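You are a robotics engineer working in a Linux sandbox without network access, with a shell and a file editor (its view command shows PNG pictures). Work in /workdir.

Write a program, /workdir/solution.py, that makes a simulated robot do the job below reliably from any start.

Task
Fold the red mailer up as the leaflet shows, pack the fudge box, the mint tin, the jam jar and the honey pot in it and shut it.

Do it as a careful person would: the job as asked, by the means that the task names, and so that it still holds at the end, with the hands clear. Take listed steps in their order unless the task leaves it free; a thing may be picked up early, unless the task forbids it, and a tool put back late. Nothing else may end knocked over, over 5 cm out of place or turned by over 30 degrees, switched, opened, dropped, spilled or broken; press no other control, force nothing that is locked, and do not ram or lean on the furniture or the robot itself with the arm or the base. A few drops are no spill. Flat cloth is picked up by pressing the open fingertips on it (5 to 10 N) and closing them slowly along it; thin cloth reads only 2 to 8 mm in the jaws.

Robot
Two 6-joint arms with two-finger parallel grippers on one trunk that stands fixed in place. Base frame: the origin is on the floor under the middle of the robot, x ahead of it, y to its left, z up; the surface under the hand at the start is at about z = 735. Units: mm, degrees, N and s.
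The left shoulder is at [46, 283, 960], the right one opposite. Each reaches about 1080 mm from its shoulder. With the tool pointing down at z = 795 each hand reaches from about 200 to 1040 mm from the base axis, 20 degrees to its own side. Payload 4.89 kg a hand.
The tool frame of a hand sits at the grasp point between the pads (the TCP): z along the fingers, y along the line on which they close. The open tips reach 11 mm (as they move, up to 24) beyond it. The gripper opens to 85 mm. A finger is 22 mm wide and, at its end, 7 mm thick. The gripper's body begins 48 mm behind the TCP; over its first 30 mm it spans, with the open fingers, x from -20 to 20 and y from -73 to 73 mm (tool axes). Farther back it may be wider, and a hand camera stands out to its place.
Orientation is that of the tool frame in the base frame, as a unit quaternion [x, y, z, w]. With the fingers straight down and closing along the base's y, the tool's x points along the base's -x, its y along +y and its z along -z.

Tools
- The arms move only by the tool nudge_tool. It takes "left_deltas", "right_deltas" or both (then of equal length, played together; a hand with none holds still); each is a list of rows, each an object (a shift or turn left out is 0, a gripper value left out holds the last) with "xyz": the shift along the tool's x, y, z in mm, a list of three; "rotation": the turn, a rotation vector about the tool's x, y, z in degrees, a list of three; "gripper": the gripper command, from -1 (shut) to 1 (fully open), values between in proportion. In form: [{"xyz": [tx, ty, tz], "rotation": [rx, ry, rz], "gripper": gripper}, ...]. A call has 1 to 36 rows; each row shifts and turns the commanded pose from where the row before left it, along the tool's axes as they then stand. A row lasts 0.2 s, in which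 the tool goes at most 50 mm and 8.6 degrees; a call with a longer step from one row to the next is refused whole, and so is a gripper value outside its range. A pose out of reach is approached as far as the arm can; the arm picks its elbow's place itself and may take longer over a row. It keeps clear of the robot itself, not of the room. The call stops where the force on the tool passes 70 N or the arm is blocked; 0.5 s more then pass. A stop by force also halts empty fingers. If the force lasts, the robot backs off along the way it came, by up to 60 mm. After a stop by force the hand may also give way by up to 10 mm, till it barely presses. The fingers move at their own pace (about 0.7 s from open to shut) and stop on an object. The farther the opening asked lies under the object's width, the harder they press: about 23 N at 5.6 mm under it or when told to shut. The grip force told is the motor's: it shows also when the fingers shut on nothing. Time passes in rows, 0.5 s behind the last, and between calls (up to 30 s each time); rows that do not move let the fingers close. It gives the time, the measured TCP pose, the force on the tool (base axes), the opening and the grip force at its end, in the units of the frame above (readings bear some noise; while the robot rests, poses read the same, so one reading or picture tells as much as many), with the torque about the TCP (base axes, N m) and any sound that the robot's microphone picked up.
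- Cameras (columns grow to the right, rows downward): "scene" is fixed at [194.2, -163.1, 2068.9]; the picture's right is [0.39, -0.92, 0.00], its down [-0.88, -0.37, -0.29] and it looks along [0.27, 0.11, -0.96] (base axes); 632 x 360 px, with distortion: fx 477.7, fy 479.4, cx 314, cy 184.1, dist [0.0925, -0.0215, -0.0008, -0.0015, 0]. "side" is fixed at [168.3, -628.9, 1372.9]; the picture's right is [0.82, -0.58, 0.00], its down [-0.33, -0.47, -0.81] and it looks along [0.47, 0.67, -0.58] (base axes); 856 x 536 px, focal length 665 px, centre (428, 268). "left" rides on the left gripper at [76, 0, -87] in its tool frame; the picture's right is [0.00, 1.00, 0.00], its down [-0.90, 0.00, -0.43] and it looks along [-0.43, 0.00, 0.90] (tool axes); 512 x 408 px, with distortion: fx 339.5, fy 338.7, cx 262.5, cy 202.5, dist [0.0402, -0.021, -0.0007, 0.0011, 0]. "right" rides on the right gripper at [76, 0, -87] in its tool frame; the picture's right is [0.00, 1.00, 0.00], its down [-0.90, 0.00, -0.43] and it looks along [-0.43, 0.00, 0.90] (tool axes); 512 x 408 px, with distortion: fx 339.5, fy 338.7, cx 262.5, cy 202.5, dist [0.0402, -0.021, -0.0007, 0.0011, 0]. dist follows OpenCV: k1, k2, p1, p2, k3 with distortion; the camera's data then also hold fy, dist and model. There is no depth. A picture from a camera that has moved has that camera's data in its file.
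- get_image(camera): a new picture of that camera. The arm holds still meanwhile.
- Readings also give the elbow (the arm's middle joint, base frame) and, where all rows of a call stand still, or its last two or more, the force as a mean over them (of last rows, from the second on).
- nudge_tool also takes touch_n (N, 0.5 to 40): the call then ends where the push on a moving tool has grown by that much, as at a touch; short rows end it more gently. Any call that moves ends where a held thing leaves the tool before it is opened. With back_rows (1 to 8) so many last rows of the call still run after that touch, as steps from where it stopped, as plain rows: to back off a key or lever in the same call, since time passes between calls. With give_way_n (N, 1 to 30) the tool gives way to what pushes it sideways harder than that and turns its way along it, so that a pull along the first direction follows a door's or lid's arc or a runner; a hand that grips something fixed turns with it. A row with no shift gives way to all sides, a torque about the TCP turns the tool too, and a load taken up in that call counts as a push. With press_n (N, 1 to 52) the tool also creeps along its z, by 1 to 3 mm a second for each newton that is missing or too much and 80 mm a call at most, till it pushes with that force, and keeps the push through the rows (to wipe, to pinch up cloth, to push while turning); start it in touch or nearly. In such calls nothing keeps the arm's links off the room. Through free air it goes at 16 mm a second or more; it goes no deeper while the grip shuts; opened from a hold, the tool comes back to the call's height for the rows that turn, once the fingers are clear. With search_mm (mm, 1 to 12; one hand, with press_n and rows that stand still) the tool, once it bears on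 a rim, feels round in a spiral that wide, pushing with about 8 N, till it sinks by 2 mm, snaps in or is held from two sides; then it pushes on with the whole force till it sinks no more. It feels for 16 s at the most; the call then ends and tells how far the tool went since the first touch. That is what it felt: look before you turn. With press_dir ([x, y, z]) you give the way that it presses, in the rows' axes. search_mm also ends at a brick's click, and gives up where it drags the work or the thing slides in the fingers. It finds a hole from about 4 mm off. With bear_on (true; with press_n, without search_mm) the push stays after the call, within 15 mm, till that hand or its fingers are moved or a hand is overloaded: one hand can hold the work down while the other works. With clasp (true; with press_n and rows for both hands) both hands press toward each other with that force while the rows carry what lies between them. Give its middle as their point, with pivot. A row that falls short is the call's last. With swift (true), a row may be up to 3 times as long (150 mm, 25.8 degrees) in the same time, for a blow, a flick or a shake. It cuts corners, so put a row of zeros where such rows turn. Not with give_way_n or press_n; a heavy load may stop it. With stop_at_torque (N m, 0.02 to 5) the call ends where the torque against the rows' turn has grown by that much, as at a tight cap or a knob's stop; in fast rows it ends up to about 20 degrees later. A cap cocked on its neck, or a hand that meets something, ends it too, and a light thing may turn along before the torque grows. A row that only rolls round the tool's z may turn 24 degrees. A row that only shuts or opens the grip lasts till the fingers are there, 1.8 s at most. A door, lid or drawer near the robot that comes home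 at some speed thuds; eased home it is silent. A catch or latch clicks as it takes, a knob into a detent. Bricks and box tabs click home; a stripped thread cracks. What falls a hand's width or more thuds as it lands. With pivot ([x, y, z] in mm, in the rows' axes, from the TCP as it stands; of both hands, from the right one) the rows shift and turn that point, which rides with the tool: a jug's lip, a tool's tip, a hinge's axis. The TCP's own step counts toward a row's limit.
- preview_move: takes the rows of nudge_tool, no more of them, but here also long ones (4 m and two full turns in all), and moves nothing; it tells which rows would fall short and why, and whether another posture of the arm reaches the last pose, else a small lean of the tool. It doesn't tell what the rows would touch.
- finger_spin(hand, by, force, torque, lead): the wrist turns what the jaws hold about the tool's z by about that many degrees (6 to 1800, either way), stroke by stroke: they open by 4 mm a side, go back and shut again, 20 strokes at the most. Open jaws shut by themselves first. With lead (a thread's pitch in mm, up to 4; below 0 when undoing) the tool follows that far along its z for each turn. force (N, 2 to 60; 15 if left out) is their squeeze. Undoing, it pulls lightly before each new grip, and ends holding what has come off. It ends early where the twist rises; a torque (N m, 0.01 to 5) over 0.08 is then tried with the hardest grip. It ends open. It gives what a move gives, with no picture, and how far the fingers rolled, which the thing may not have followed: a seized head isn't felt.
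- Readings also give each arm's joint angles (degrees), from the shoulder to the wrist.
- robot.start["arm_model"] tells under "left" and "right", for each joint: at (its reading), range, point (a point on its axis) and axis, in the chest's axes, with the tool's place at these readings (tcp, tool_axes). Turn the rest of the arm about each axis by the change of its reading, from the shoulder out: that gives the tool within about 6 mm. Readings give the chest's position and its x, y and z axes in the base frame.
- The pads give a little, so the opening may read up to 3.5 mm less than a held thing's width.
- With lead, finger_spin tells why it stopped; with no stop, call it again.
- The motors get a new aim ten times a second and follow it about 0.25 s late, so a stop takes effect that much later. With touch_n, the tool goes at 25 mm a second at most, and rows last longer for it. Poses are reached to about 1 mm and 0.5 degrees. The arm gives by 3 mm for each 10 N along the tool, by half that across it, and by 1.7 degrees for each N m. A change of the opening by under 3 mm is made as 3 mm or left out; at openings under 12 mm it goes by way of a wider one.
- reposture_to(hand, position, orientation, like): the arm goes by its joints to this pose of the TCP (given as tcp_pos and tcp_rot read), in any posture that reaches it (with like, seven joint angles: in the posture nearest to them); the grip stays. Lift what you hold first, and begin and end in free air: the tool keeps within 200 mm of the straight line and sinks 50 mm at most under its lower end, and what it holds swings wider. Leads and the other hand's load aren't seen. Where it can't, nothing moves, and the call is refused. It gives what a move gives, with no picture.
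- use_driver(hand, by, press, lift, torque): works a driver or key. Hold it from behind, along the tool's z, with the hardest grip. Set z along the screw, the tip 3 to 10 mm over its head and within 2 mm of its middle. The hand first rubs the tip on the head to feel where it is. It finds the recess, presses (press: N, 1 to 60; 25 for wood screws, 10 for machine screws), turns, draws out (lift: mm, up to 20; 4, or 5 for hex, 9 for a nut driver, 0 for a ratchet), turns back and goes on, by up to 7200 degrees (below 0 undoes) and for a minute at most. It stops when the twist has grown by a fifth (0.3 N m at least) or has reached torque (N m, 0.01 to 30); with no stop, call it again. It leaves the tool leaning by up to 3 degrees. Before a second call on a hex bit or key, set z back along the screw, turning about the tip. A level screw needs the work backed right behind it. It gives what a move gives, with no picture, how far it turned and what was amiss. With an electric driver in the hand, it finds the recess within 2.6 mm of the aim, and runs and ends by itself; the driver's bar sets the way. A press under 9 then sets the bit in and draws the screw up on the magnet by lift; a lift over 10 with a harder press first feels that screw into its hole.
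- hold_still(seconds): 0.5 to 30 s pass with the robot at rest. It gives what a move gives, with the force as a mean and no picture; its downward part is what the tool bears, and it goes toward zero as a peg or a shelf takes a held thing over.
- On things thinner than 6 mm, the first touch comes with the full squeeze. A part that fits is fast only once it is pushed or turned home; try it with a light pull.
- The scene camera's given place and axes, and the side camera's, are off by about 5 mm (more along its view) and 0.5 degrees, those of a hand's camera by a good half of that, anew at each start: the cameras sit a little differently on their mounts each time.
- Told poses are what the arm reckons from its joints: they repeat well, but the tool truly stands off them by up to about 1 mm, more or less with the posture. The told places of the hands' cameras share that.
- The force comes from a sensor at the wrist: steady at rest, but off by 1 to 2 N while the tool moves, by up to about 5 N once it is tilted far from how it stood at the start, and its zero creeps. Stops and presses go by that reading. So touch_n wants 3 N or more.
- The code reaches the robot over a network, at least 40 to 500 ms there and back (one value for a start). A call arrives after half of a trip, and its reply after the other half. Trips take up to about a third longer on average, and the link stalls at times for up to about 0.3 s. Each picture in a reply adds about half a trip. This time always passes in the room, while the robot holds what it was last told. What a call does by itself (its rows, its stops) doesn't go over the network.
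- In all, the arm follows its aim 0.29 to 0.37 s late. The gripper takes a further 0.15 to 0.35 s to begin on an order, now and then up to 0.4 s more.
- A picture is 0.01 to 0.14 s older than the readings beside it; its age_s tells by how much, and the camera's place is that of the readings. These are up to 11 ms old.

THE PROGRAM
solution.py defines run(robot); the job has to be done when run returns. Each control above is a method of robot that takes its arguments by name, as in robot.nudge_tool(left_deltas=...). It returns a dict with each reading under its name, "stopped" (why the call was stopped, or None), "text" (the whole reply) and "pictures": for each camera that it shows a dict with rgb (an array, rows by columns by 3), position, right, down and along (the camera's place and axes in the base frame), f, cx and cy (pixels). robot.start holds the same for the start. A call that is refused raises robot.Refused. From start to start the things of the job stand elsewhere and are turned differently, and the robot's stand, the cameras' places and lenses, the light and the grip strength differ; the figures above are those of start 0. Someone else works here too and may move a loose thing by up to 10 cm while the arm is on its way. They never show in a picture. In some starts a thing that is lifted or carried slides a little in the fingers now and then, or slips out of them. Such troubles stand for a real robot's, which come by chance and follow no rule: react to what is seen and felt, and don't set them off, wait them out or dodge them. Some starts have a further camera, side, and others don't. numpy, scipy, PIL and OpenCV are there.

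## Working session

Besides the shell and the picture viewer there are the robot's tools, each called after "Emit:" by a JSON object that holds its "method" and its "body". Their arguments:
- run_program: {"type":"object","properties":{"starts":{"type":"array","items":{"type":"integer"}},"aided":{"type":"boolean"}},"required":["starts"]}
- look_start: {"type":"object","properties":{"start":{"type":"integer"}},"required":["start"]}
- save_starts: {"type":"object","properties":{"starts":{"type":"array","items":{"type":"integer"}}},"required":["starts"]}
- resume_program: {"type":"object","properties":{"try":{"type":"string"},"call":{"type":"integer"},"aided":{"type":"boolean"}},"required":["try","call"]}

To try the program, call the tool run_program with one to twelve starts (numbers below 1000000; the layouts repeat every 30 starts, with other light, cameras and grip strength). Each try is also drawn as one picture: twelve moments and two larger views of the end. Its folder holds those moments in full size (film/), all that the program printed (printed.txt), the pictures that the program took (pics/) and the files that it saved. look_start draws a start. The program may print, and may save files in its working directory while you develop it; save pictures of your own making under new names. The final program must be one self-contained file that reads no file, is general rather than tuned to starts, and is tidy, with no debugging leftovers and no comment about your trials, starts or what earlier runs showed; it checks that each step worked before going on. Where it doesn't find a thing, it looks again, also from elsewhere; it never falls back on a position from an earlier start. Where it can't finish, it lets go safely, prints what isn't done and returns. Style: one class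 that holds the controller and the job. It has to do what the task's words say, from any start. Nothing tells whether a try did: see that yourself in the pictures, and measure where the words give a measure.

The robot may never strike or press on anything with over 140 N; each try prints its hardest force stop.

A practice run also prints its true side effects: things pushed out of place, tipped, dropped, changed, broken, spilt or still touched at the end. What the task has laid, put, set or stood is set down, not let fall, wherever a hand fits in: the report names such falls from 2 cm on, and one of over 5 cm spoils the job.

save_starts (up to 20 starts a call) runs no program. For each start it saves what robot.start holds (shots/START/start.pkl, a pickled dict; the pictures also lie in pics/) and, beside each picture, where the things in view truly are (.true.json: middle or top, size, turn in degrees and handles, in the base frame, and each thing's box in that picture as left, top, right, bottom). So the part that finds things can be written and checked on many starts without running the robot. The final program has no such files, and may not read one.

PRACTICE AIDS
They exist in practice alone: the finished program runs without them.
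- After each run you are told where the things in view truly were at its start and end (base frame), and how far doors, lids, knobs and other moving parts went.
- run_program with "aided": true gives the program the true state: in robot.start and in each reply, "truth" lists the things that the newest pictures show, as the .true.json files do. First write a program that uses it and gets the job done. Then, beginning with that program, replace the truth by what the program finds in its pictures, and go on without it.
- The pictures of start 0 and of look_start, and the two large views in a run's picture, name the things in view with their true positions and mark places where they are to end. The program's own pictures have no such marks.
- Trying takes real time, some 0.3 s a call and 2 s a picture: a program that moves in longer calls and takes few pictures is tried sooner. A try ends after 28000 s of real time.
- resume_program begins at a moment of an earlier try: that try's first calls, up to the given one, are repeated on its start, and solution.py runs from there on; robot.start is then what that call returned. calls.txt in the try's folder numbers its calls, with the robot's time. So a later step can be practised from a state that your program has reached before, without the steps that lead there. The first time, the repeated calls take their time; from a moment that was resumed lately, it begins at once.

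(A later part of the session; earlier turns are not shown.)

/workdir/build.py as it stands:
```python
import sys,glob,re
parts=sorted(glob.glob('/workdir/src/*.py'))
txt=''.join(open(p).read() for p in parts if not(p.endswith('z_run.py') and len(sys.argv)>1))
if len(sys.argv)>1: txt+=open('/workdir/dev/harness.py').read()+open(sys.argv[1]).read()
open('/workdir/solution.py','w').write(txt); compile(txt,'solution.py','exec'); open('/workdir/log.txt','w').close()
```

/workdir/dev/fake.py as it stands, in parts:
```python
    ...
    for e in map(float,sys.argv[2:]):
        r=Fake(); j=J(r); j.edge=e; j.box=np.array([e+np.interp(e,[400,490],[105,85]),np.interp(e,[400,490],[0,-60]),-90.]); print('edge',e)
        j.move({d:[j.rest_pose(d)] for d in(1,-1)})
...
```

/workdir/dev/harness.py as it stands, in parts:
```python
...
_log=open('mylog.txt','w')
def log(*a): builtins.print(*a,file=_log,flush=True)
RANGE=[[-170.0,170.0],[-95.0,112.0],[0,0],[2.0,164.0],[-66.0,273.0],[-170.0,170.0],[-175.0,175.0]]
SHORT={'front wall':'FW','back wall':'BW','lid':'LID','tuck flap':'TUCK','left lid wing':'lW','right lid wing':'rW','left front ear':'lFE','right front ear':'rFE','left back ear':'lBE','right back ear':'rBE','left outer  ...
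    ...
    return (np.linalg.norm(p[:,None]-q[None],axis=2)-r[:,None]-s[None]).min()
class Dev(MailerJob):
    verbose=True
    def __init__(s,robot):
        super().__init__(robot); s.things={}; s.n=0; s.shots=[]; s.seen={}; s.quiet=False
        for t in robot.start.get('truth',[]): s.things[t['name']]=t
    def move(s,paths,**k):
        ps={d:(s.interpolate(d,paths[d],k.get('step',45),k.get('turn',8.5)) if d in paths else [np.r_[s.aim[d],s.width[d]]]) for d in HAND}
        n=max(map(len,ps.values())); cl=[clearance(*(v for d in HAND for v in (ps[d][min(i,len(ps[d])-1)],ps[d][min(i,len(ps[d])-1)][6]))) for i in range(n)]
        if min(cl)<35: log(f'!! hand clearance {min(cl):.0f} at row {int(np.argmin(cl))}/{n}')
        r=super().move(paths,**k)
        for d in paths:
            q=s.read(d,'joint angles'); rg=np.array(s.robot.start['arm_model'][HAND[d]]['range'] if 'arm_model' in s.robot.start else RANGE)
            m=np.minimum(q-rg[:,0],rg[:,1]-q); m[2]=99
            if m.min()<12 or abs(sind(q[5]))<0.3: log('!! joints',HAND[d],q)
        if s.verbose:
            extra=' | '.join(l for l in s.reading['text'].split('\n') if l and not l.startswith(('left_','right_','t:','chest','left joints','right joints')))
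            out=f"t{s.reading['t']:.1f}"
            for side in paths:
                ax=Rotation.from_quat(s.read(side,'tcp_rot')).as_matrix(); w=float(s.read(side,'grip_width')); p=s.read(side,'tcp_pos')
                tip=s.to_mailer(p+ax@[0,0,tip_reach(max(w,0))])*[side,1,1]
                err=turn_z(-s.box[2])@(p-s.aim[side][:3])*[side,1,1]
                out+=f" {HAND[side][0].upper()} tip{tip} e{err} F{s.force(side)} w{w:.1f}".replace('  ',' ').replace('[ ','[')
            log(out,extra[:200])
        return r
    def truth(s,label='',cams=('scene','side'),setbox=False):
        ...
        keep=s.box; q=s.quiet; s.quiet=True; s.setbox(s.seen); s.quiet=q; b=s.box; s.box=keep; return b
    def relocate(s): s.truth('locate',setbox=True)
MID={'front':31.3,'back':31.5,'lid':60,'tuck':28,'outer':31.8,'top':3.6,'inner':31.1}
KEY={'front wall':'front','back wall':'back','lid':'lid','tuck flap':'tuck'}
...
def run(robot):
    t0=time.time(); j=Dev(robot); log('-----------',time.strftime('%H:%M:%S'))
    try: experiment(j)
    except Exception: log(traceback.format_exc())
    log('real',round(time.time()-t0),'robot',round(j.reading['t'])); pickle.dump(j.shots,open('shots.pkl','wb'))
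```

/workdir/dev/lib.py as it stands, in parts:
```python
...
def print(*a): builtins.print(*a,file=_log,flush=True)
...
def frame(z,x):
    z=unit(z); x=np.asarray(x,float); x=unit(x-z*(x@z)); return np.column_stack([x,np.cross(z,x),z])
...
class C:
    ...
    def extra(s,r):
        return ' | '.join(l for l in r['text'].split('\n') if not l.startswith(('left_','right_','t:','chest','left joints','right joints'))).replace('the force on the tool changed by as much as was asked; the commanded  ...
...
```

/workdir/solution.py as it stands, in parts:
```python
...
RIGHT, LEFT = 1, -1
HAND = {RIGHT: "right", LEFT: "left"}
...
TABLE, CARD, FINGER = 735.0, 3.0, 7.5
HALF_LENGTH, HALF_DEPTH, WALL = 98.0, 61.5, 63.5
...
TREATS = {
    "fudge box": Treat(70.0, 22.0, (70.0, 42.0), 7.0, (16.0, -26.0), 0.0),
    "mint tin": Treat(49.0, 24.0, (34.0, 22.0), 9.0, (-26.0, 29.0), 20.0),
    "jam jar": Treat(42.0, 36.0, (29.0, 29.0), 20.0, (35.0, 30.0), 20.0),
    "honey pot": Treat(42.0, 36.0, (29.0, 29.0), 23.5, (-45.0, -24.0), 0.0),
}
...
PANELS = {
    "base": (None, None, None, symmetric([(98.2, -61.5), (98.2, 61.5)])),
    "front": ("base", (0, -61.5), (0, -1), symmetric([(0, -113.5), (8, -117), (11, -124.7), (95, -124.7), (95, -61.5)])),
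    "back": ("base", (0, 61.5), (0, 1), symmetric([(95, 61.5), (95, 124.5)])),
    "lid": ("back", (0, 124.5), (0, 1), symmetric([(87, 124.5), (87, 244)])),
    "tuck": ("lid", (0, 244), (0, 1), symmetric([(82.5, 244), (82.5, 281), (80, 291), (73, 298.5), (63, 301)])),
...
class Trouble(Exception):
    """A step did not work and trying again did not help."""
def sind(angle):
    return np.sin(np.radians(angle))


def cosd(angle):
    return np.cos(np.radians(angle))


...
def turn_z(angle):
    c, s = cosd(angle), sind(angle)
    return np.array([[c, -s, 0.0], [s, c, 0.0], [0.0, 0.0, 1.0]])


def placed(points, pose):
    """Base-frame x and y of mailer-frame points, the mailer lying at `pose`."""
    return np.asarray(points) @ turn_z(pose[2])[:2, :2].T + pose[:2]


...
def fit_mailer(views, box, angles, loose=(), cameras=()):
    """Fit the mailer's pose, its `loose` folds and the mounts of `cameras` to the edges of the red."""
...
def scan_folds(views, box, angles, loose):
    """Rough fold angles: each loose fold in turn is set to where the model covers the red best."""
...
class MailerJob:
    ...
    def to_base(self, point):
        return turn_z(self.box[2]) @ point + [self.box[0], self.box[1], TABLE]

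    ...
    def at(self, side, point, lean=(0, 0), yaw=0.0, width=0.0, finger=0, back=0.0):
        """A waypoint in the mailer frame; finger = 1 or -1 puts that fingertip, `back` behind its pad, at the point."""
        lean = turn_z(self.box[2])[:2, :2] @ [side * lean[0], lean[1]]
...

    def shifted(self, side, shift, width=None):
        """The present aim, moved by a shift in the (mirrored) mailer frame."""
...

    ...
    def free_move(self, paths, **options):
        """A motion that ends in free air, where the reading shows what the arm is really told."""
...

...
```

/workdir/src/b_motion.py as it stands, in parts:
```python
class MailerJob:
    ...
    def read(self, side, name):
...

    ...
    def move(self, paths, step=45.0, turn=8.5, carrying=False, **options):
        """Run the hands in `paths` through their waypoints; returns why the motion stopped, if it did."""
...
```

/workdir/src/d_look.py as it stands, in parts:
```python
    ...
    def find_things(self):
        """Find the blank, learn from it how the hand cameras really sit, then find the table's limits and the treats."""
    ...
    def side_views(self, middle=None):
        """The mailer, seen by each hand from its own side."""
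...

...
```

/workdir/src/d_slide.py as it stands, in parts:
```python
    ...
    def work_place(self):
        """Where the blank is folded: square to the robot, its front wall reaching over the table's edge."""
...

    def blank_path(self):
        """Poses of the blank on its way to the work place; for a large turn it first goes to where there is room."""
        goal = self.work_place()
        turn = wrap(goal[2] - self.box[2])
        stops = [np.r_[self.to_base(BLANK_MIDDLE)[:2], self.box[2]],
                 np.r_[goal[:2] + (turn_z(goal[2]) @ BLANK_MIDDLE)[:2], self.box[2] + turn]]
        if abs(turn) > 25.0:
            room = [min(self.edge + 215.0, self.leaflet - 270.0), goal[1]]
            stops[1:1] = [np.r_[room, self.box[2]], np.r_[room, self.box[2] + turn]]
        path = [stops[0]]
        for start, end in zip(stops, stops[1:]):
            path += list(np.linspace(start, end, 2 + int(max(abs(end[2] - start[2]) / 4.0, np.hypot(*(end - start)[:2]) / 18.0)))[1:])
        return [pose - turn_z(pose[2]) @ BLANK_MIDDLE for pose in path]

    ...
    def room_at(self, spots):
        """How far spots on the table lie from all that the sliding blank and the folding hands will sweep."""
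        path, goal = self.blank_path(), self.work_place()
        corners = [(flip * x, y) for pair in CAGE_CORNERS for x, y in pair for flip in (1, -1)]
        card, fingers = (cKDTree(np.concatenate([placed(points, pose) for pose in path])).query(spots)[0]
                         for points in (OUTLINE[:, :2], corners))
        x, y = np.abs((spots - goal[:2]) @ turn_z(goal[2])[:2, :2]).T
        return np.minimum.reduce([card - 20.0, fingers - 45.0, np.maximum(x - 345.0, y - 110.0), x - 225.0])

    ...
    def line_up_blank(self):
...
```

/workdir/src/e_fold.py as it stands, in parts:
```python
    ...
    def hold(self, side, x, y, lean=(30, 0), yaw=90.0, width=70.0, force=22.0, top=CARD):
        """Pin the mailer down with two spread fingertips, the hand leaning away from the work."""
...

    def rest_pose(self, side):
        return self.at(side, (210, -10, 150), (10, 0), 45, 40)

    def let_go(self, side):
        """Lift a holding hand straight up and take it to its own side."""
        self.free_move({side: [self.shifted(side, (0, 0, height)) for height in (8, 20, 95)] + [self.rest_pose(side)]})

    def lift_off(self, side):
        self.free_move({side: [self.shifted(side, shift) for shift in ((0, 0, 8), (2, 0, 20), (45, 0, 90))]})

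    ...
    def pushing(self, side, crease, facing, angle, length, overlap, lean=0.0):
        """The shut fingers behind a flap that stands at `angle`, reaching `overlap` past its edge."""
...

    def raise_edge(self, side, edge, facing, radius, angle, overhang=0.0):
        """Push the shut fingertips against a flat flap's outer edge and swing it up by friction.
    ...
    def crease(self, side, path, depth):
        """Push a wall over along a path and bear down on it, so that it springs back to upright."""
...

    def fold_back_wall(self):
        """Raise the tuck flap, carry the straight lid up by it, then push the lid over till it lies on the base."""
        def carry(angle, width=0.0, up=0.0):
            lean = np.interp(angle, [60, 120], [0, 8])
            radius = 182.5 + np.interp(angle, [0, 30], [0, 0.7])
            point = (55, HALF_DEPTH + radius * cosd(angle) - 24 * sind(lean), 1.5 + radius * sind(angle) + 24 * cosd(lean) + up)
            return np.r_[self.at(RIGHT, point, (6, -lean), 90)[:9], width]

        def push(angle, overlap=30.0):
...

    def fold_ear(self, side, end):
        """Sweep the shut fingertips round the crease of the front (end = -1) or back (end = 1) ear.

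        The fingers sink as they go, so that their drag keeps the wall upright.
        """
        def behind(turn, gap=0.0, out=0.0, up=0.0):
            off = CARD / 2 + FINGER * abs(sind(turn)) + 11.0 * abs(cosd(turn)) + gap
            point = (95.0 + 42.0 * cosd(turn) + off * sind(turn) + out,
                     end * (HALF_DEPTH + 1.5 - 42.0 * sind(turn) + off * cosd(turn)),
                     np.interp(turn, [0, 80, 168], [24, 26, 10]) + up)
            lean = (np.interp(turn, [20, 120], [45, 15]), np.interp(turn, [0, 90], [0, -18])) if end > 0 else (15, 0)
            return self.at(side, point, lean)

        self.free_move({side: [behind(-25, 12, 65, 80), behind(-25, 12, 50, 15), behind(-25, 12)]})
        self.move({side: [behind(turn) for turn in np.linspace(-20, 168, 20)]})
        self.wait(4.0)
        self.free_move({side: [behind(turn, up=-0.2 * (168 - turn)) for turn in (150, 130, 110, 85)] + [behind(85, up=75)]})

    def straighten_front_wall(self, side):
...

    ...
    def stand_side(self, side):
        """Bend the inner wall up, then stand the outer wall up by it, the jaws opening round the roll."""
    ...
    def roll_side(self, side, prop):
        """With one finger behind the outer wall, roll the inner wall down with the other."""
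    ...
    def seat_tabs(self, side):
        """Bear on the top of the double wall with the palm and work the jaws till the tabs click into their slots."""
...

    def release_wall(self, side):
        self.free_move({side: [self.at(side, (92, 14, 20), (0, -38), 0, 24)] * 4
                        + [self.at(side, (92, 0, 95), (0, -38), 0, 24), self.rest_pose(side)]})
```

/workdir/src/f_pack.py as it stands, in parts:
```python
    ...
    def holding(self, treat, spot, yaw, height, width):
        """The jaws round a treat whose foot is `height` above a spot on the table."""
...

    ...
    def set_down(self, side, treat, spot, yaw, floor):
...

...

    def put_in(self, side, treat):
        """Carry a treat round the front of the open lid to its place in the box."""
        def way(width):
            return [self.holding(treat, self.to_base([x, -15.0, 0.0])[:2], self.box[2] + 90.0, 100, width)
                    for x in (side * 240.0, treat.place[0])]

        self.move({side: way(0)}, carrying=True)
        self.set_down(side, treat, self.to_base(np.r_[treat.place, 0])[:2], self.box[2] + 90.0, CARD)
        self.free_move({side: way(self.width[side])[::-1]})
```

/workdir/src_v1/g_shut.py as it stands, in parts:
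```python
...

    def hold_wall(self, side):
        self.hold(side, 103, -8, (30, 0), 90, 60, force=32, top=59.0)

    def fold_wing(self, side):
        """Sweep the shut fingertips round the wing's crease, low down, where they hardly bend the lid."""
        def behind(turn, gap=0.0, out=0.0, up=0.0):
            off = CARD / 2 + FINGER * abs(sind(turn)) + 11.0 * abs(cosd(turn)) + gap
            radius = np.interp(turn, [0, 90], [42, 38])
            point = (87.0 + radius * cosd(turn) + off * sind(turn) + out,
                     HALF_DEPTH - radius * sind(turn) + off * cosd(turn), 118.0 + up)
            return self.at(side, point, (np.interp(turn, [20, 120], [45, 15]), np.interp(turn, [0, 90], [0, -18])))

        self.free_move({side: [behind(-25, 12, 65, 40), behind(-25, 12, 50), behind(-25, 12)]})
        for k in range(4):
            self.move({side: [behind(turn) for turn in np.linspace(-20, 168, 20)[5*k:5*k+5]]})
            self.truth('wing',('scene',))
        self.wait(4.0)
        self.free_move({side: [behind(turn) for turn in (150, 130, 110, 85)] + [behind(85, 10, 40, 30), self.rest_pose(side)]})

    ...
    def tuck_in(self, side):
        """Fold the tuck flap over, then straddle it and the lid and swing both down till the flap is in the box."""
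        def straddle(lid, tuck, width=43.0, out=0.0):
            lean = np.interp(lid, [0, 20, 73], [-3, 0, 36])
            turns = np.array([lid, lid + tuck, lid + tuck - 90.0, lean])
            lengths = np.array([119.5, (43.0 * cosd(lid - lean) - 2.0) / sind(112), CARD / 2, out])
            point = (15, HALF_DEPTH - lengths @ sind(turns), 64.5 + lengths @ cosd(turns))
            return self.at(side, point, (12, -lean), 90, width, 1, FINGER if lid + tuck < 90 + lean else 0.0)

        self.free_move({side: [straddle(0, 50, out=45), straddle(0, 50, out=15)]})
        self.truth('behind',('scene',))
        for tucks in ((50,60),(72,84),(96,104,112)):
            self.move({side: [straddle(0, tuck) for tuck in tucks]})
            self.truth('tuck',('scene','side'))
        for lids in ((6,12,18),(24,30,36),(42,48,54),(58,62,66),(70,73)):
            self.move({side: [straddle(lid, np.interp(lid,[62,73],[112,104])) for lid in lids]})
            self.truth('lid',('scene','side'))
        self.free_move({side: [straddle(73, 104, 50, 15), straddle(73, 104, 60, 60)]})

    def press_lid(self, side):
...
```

```bash
cd /workdir; python3 - <<'E'
import re
for p in ('src/e_fold.py','src/g_shut.py'):
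    s=open(p).read()
    s=s.replace('''        for k in range(4):
            self.move({side: [behind(turn) for turn in np.linspace(-20, 168, 20)[5*k:5*k+5]]})
''','''        self.move({side: [behind(turn) for turn in np.linspace(-20, 170, 20)]})
''').replace('''        for tucks in ((50,60),(72,84),(96,104,112)):
            self.move({side: [straddle(0, tuck) for tuck in tucks]})
''','''        self.move({side: [straddle(0, tuck) for tuck in (50, 60, 72, 84, 96, 104, 112, 112)]})
''').replace('''        for lids in ((6,12,18),(24,30,36),(42,48,54),(58,62,66),(70,73)):
            self.move({side: [straddle(lid, np.interp(lid,[62,73],[112,104])) for lid in lids]})
''','''        self.move({side: [straddle(lid, np.interp(lid, [62, 73], [112, 104])) for lid in np.linspace(4, 73, 24)]})
''')
    s=re.sub(r" *self\.truth\(.*\n","",s)
    open(p,'w').write(s)
E
cat > dev/x0.py <<'E'
def experiment(j): pass
E
python3 build.py dev/x0.py; sed -i "s/j.box=np.array(\[e+np.interp(e,\[400,490\],\[105,85\]),np.interp(e,\[400,490\],\[0,-60\]),-90.\])/j.box=j.work_place(); j.leaflet=e+480/" dev/fake.py
F="j.force=lambda s:np.array([19,19,19.]) if not getattr(j,'neg',0) else -np.array([19,19,19.])"
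python3 dev/fake.py "$F
j.side_views();j.move({d:[j.rest_pose(d)] for d in(1,-1)}) if 0 else 0" 285 2>&1 | tail -1
python3 dev/fake.py "$F
j.fold_back_wall();j.neg=1;j.fold_front_wall();j.let_go(LEFT);j.neg=0
for side in (RIGHT,LEFT):
    j.hold(-side,28,-5,(28,0),90,24,force=32);j.fold_ear(side,1);j.fold_ear(side,-1)
    if side==RIGHT: j.let_go(LEFT); j.move({RIGHT:[j.rest_pose(RIGHT)]})
j.straighten_front_wall(LEFT);j.stand_side(LEFT);j.roll_side(LEFT,True)
j.move({LEFT:[j.at(LEFT,(94.3,14,10),(0,-38),0,14)]})
j.free_move({RIGHT:[j.shifted(RIGHT,(0,50,0)),j.shifted(RIGHT,(60,90,60)),j.at(RIGHT,(220,60,270),(10,0),90),j.rest_pose(RIGHT)]});j.release_wall(LEFT)
j.hold_wall(LEFT);j.stand_side(RIGHT);j.roll_side(RIGHT,False);j.move({RIGHT:[j.at(RIGHT,(94.3,14,10),(0,-38),0,14)]});j.release_wall(RIGHT)
j.fold_wing(RIGHT);j.lift_off(LEFT);j.hold_wall(RIGHT);j.fold_wing(LEFT);j.crease_tuck(LEFT);j.tuck_in(LEFT);j.press_lid(LEFT);j.let_go(RIGHT)
" 285 335 385 435 485 2>&1 | cut -c1-170
```

```text
AttributeError: 'Fake' object has no attribute 'get_image'
edge 285.0
   ['hold:692', 'fold_back_wall:765'] {'left j3': 14}
   ['hold:693', 'fold_back_wall:765'] {'left j3': 14}
   ['lift_off:703', 'fold_front_wall:783'] {'left j3': 14, 'left trunk x': 164}
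   ['fold_front_wall:785'] {'right trunk x': 128}
   ['raise_edge:724', 'fold_front_wall:786'] {'right trunk x': 131}
   ['raise_edge:728', 'fold_front_wall:786'] {'right trunk x': 140}
   ['raise_edge:738', 'fold_front_wall:786'] {'right trunk x': 141}
   ['fold_front_wall:787'] {'right trunk x': 126}
   ['hold:692', 'fold_front_wall:789'] {'left j3': 14}
   ['hold:693', 'fold_front_wall:789'] {'left j3': 14}
   ['crease:745', 'fold_front_wall:790'] {'right trunk x': 130}
   ['fold_front_wall:791'] {'right trunk x': 165}
   ['fold_front_wall:792'] {'right trunk x': 161}
   ['let_go:700'] {'left j3': 14}
   ['fold_ear:808'] {'right j3': 15}
   ['fold_ear:807'] {'right j3': 7, 'right trunk x': 99}
   ['fold_ear:808'] {'right j3': 12, 'right trunk x': 160}
   ['fold_ear:808'] {'left j3': 15}
   ['fold_ear:807'] {'left j3': 7, 'left trunk x': 99}
   ['fold_ear:808'] {'left j3': 12, 'left trunk x': 160}
   ['straighten_front_wall:815'] {'left trunk x': 150}
   ['straighten_front_wall:816'] {'left trunk x': 150}
   ['raise_edge:724', 'stand_side:836'] {'left trunk x': 158}
   ['stand_side:837'] {'left j3': 8, 'left trunk x': 143}
   ['stand_side:838'] {'left j3': 8}
   ['stand_side:838'] {'left j3': 14}
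   ['roll_side:849'] {'left j3': 14}
   [] {'left trunk x': 129}
   ['release_wall:868'] {'left trunk x': 117}
   ['stand_side:837'] {'right j3': 8, 'right trunk x': 143}
   ['stand_side:838'] {'right j3': 7}
   ['stand_side:838'] {'right j3': 14}
   ['roll_side:849'] {'right j3': 14}
   [] {'right trunk x': 129}
   ['release_wall:868'] {'right trunk x': 117}
   ['fold_wing:965'] {'right trunk x': 162}
   ['fold_wing:965'] {'left trunk x': 162}
   ['crease_tuck:976'] {'left trunk x': 158}
   ['crease_tuck:978'] {'left trunk x': 90}
   ['crease_tuck:979'] {'left trunk x': 70}
   ['tuck_in:992'] {'left trunk x': 97}
   ['tuck_in:993'] {'left trunk x': 73}
   ['press_lid:996'] {'left trunk x': 82}
  robot time 374
edge 335.0
   ['fold_ear:807'] {'right trunk x': 150, 'right j3': 14}
   ['fold_ear:807'] {'left trunk x': 150, 'left j3': 14}
   ['release_wall:868'] {'left trunk x': 163}
   ['release_wall:868'] {'right trunk x': 163}
   ['crease_tuck:978'] {'left trunk x': 138}
   ['crease_tuck:979'] {'left trunk x': 117}
   ['tuck_in:992'] {'left trunk x': 142}
   ['tuck_in:993'] {'left trunk x': 118}
   ['press_lid:996'] {'left trunk x': 126}
  robot time 374
edge 385.0
   ['crease_tuck:979'] {'left trunk x': 165}
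   ['tuck_in:993'] {'left trunk x': 164}
  robot time 374
edge 435.0
  robot time 374
edge 485.0
   ['fold_back_wall:772'] {'right SHORT': -7, 'right j3': 0}
  robot time 374
```

```bash
cd /workdir; python3 - <<'E'
p='src/e_fold.py'; s=open(p).read()
i=s.index("    def fold_back_wall"); k=s.index("    def fold_ear(")
s=s[:i]+'''    def lift_lid(self):
        """Raise the tuck flap and carry the straight lid up by it, so that only the back wall's crease bends."""
        def carry(angle, width=0.0, up=0.0):
            lean = np.interp(angle, [60, 120], [0, 8])
            radius = 182.5 + np.interp(angle, [0, 30], [0, 0.7])
            point = (55, HALF_DEPTH + radius * cosd(angle) - 24 * sind(lean), 1.5 + radius * sind(angle) + 24 * cosd(lean) + up)
            return np.r_[self.at(RIGHT, point, (6, -lean), 90)[:9], width]

        self.hold(LEFT, 32, 175, (35, 0), 90, 76, force=42)
        if self.angles["tuck"] < 30.0:
            self.raise_edge(RIGHT, (45, 301), 90, 57, 72)
        self.free_move({RIGHT: [self.at(RIGHT, (55, 264, height), (6, 0), 90, 70) for height in (70, 70, 70, 70, 14)]})
        self.move({RIGHT: [carry(0, 70)] * 2 + [carry(0, 30)] * 2 + [carry(0)] * 5}, step=10.0)
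        self.lift_off(LEFT)
        self.hold_side_strip(LEFT)
        self.move({RIGHT: [carry(angle) for angle in [*range(3, 31, 4), *range(35, 121, 5)]]}, carrying=True)
        self.move({RIGHT: [carry(angle) for angle in range(112, 71, -8)]}, carrying=True)
        self.free_move({RIGHT: [carry(72, 50)] * 3 + [carry(72, 50, 55)]})

    def fold_back_wall(self):
        """Lift the lid, then push it over from behind till it lies on the base."""
        def push(angle, overlap=30.0):
            return self.pushing(RIGHT, (30, HALF_DEPTH), 90, angle, 239.5, overlap, np.interp(overlap, [30, 190], [20, 6]))

        if self.angles["back"] < 45.0:
            self.lift_lid()
        else:
            self.hold_side_strip(LEFT)
        self.free_move({RIGHT: [self.at(RIGHT, point, (6, 0), 90) for point in ((55, 195, 255), (40, 240, 195), (30, 250, 130))]})
        path = [push(angle) for angle in range(48, 121, 6)] + [push(124, overlap) for overlap in range(30, 191, 20)]
        self.move({RIGHT: path})
        self.crease(RIGHT, [push(angle, 190) for angle in (131, 138, 145, 152)], 12.0)
        self.free_move({RIGHT: path[:4:-1]})
        self.free_move({RIGHT: [self.shifted(RIGHT, (0, 10, 50)), self.at(RIGHT, (220, 60, 270), (10, 0), 90)]})
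        self.let_go(LEFT)

    def fold_front_wall(self):
        """Lift the wall by its overhanging edge, then push it over till it lies on the base."""
        def push(angle):
            return self.pushing(RIGHT, (24, -HALF_DEPTH), -90, angle, WALL, np.interp(angle, [60, 120], [18, 12]),
                                np.interp(angle, [30, 90], [0, 6]))

        self.free_move({side: [self.rest_pose(side)] for side in HAND})
        if self.angles["front"] < 20.0:
            self.hold(LEFT, 28, -10, (28, 0), 90, 62, force=42)
            self.free_move({RIGHT: [self.at(RIGHT, (150, -120, 110), (0, 0), 90)]})
            self.raise_edge(RIGHT, (24, -125), -90, WALL, 62, overhang=18.0)
            self.free_move({RIGHT: [push(angle) for angle in (54, 42, 28)]})
            self.lift_off(LEFT)
        else:
            self.free_move({RIGHT: [push(20) + np.eye(10)[2] * height for height in (90, 0)]})
        self.hold_side_strip(LEFT)
        self.crease(RIGHT, [push(angle) for angle in range(35, 148, 8)], 20.0)
        self.free_move({RIGHT: [push(angle) for angle in range(140, 79, -12)]})
        self.free_move({RIGHT: [self.shifted(RIGHT, (0, -5, 50)), self.rest_pose(RIGHT)]})
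        self.let_go(LEFT)

    def push_back(self):
        """Where the mailer lies too near the robot for the leaning hands, push it away by its front wall."""
        distance = self.box_distance() - self.box[0]
        if distance > 30.0:
            def behind(y, z):
                return self.at(RIGHT, (0, y - HALF_DEPTH - 14.0, z), (0, -8), 0, 85)

            self.free_move({RIGHT: [self.rest_pose(RIGHT), behind(-25, 100), behind(-25, 10)]})
            self.free_move({RIGHT: [behind(distance, 10)]}, step=10.0)
            self.free_move({RIGHT: [behind(distance - 20, 10), behind(distance - 25, 100)]})
            self.box[:2] = self.to_base([0.0, distance, 0.0])[:2]
            self.free_move({RIGHT: [self.rest_pose(RIGHT)]})
            self.inspect({})

    def fold_ears(self, side):
        self.free_move({hand: [self.rest_pose(hand)] for hand in HAND})
        self.hold_base(-side)
        for end, ear in ((1, "back ear"), (-1, "front ear")):
            if self.angles[ear, side] < 70.0:
                self.fold_ear(side, end)
        if side == LEFT:
            self.straighten_front_wall(side)
        self.free_move({side: [self.shifted(side, (20, 0, 10)), self.rest_pose(side)]})
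        self.let_go(-side)

'''+s[k:]
s=s.replace('''    def rest_pose(self, side):''','''    def hold_side_strip(self, side):
        self.hold(side, 195, -5, (30, 0), 90, 70, force=30)

    def hold_base(self, side):
        self.hold(side, 28, -5, (28, 0), 90, 24, force=32)

    def hold_wall(self, side):
        self.hold(side, 103, -8, (30, 0), 90, 60, force=32, top=59.0)

    def rest_pose(self, side):''')
i=s.index("    def release_wall")
s=s[:i]+'''    def fold_side(self, side):
        """Roll a side strip into a double wall over its ears; for the first one, the other hand props the back wall."""
        first = self.angles["outer", -side] < 45.0
        self.free_move({hand: [self.rest_pose(hand)] for hand in HAND})
        (self.hold_base if first else self.hold_wall)(-side)
        self.stand_side(side)
        self.roll_side(side, first)
        self.seat_tabs(side)
        if first:
            self.free_move({-side: [self.shifted(-side, (0, 50, 0)), self.shifted(-side, (60, 90, 60)),
                                    self.at(-side, (220, 60, 270), (10, 0), 90)]})
        self.free_move({side: [self.at(side, (92, 14, 20), (0, -38), 0, 24)] * 4
                        + [self.at(side, (92, 0, 95), (0, -38), 0, 24), self.rest_pose(side)]})
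        if not first:
            self.let_go(-side)
'''
open(p,'w').write(s)

p='src/g_shut.py'; s=open(p).read()
i=s.index("    def hold_wall"); k=s.index("    def fold_wing")
s=s[:i]+s[k:]
s=s.replace('''        self.free_move({side: [behind(-25, 12, 65, 40), behind(-25, 12, 50), behind(-25, 12)]})
''','''        self.free_move({hand: [self.rest_pose(hand)] for hand in HAND})
        self.hold_wall(-side)
        self.free_move({side: [behind(-25, 12, 65, 40), behind(-25, 12, 50), behind(-25, 12)]})
''').replace('''self.rest_pose(side)]})

    def crease_tuck''','''self.rest_pose(side)]})
        self.let_go(-side)

    def crease_tuck''')
s+='''
    def shut_lid(self):
        self.free_move({hand: [self.rest_pose(hand)] for hand in HAND})
        self.hold_wall(RIGHT)
        self.crease_tuck(LEFT)
        self.tuck_in(LEFT)
        self.press_lid(LEFT)
        self.let_go(RIGHT)
'''
open(p,'w').write(s)

p='src/d_slide.py'; s=open(p).read()
s=s.replace('''    def blank_path(self):''','''    def box_distance(self):
        """The base x at which the mailer is folded on, once its front wall stands."""
        return max(self.work_place()[0], min(self.edge + 225.0, 515.0))

    def blank_path(self):''')
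s=s.replace("np.maximum(x - 345.0, y - 110.0), x - 225.0])","np.maximum(x - 345.0, y - 110.0 - self.box_distance() + goal[0]), x - 225.0])")
s=s.replace("x, y = np.abs((spots - goal[:2]) @ turn_z(goal[2])[:2, :2]).T","y, x = np.abs(spots - goal[:2]).T")
open(p,'w').write(s)

p='src/d_look.py'; s=open(p).read()
s+='''    def inspect(self, changed):
        """Measure the mailer's pose and folds; `changed` names the folds that were worked on and their likely angles."""
        views = self.side_views()
        angles = scan_folds(views, self.box, {**self.angles, **changed}, list(changed))
        loose = [name for name in PANELS if name in changed or abs(angles[name]) > 1.0]
        fit = fit_mailer(views, self.box, angles, loose)
        self.box, self.angles = fit.box, fit.angles
        return views, fit

'''
open(p,'w').write(s)

p='src/f_pack.py'; s=open(p).read()
i=s.index("    def put_in")
s=s[:i]+'''    def pack(self, name):
        """Carry a treat round the front of the open lid and set it down at its place in the box."""
        treat = TREATS[name]
        for _ in range(4):
            side, yaw = self.pick(name)
            along = self.box[2] + 90.0
            gate, inside, place = placed([(side * 230.0, -15.0), (treat.place[0], -15.0), treat.place], self.box)
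            stops = [(self.spots[name], yaw, 48), (gate, along, 48), (placed((side * 190.0, -15.0), self.box), along, 88),
                     (inside, along, 88), (place, along, 70), (place, along, 70), (place, along, 45), (place, along, CARD + 20)]
            if self.carry(side, treat, stops):
                self.set_down(side, treat, place, along, CARD)
                del self.spots[name]
                self.free_move({side: [self.holding(treat, spot, along, 100, self.width[side]) for spot in (inside, gate)]})
                return
            raise Trouble("slipped")
        raise Trouble(f"the {name} could not be put in the box")
'''
open(p,'w').write(s)
E
cat > src/h_job.py <<'E'

    # ---------------------------------------------------------------- the job

    def achieve(self, what, wanted, action, *arguments):
        """Do a folding step, look at the result, and repeat it until the folds stand within their `wanted` ranges."""
        for _ in range(1):
            action(*arguments)
            self.inspect({name: np.mean(limits) for name, limits in wanted.items()})
            if all(low <= self.angles[name] <= high for name, (low, high) in wanted.items()):
                return
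        log("!!! not achieved", what)

    def fold(self):
        upright = (68.0, 108.0)
        self.achieve("back wall", {"back": upright, "lid": (-20, 20), "tuck": (-30, 70)}, self.fold_back_wall)
        self.achieve("front wall", {"front": upright}, self.fold_front_wall)
        self.push_back()
        for side in (RIGHT, LEFT):
            self.achieve(f"{HAND[side]} ears", {("back ear", side): (60, 120), ("front ear", side): (60, 120)}, self.fold_ears, side)
        for side in (LEFT, RIGHT):
            self.achieve(f"{HAND[side]} wall", {(name, side): (65, 115) for name in ("outer", "top", "inner")}, self.fold_side, side)

    def shut(self):
        for side in (RIGHT, LEFT):
            self.achieve(f"{HAND[side]} wing", {("wing", side): (70, 115)}, self.fold_wing, side)
        self.achieve("lid", {"lid": (84, 96), "tuck": (70, 110)}, self.shut_lid)

    def work(self):
        self.find_things()
        self.line_up_blank()
        self.fold()
        for name in TREATS:
            self.pack(name)
        self.inspect({})
        self.shut()
E
python3 - <<'E'
p='/workdir/dev/harness.py'; s=open(p).read()
s=s.replace("    def relocate(s)",'''    def inspect(s,changed,*a,**k):
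        t0=time.time(); r=super().inspect(changed,*a,**k); s.report('inspect:'+inspect.stack()[1].function+str([v for v in list(inspect.stack()[1].frame.f_locals.values()) if isinstance(v,str)][:1]),getattr(s,'lastfit',None)); return r
    def report(s,label,fit=None):
        tr={KEY[n[11:]]:t['now'] for n,t in s.seen.items() if 'now' in t}; inv={v:SHORT[k] for k,v in KEY.items()}
        m=s.seen.get('red mailer'); e=''
        if m: e=f"err{s.box-np.r_[m['centre'][:2],m['yaw']]} tilt{m['tilt']}"
        log(f"== t{s.reading['t']:.0f} c{s.calls} {label} box{s.box} {e}",f'{FITS[-1].confirmed}/{FITS[-1].expected}',' '.join(f"{inv[k]}={s.angles[k]:.0f}"+(f"/{tr[k]:.0f}" if k in tr else '') for k in inv if abs(s.angles[k])>2 or abs(tr.get(k,0))>2))
    def find_blank(s):
        r=super().find_blank(); s.report('blank'); return r
    def pick(s,name,*a):
        r=super().pick(name,*a); log(f"   t{s.reading['t']:.0f} c{s.calls} picked",name,s.spots[name],'w',round(float(s.read(r[0],'grip_width')),1)); return r
    def carry(s,side,treat,stops):
        r=super().carry(side,treat,stops); log(f"   t{s.reading['t']:.0f} carried",r,np.array(stops[-1][0]),'w',round(float(s.read(side,'grip_width')),1)); return r
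    def relocate(s)''')
s=s.replace("class Dev(MailerJob):","FITS=[]; _fit=fit_mailer\ndef fit_mailer(*a,**k):\n    FITS.append(_fit(*a,**k)); return FITS[-1]\nclass Counting:\n    def __init__(s,r,j): s._r,s._j=r,j\n    def __getattr__(s,n):\n        v=getattr(s._r,n)\n        if n in('nudge_tool','get_image','hold_still'): s._j.calls+=1\n        return v\nclass Dev(MailerJob):")
s=s.replace("super().__init__(robot); s.things={}","s.calls=0; super().__init__(Counting(robot,s)); s.things={}")
s=s.replace("        if s.verbose:\n","        if r and not s.verbose: log('   stop:',inspect.stack()[1].function,inspect.stack()[2].function,r[:110]) if 'touch' not in r else 0\n        if True:\n").replace("            log(out,extra[:200])","            builtins.print(f'c{s.calls}',[f.function for f in inspect.stack()[1:4] if f.function not in('free_move','press')][0],out,extra[:200],file=_vlog,flush=True)\n            if s.verbose: log(out,extra[:200])")
s=s.replace("def log(*a): builtins.print(*a,file=_log,flush=True)","_vlog=open('moves.txt','w')\ndef log(*a): builtins.print(*a,file=_log,flush=True); builtins.print(*a,file=_vlog,flush=True)")
s=s.replace("    except Exception: log(traceback.format_exc())","    except Exception:\n        log(''.join(l for l in traceback.format_exc().splitlines(True) if not l.startswith('    ')).replace('File \"solution.py\", ',''))\n        try: j.truth('failed')\n        except Exception: pass")
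open(p,'w').write(s)
E
cat > dev/x7.py <<'E'
def experiment(j):
    j.verbose=False
    j.work()
E
python3 build.py dev/x7.py
```

```text
(no output)
```

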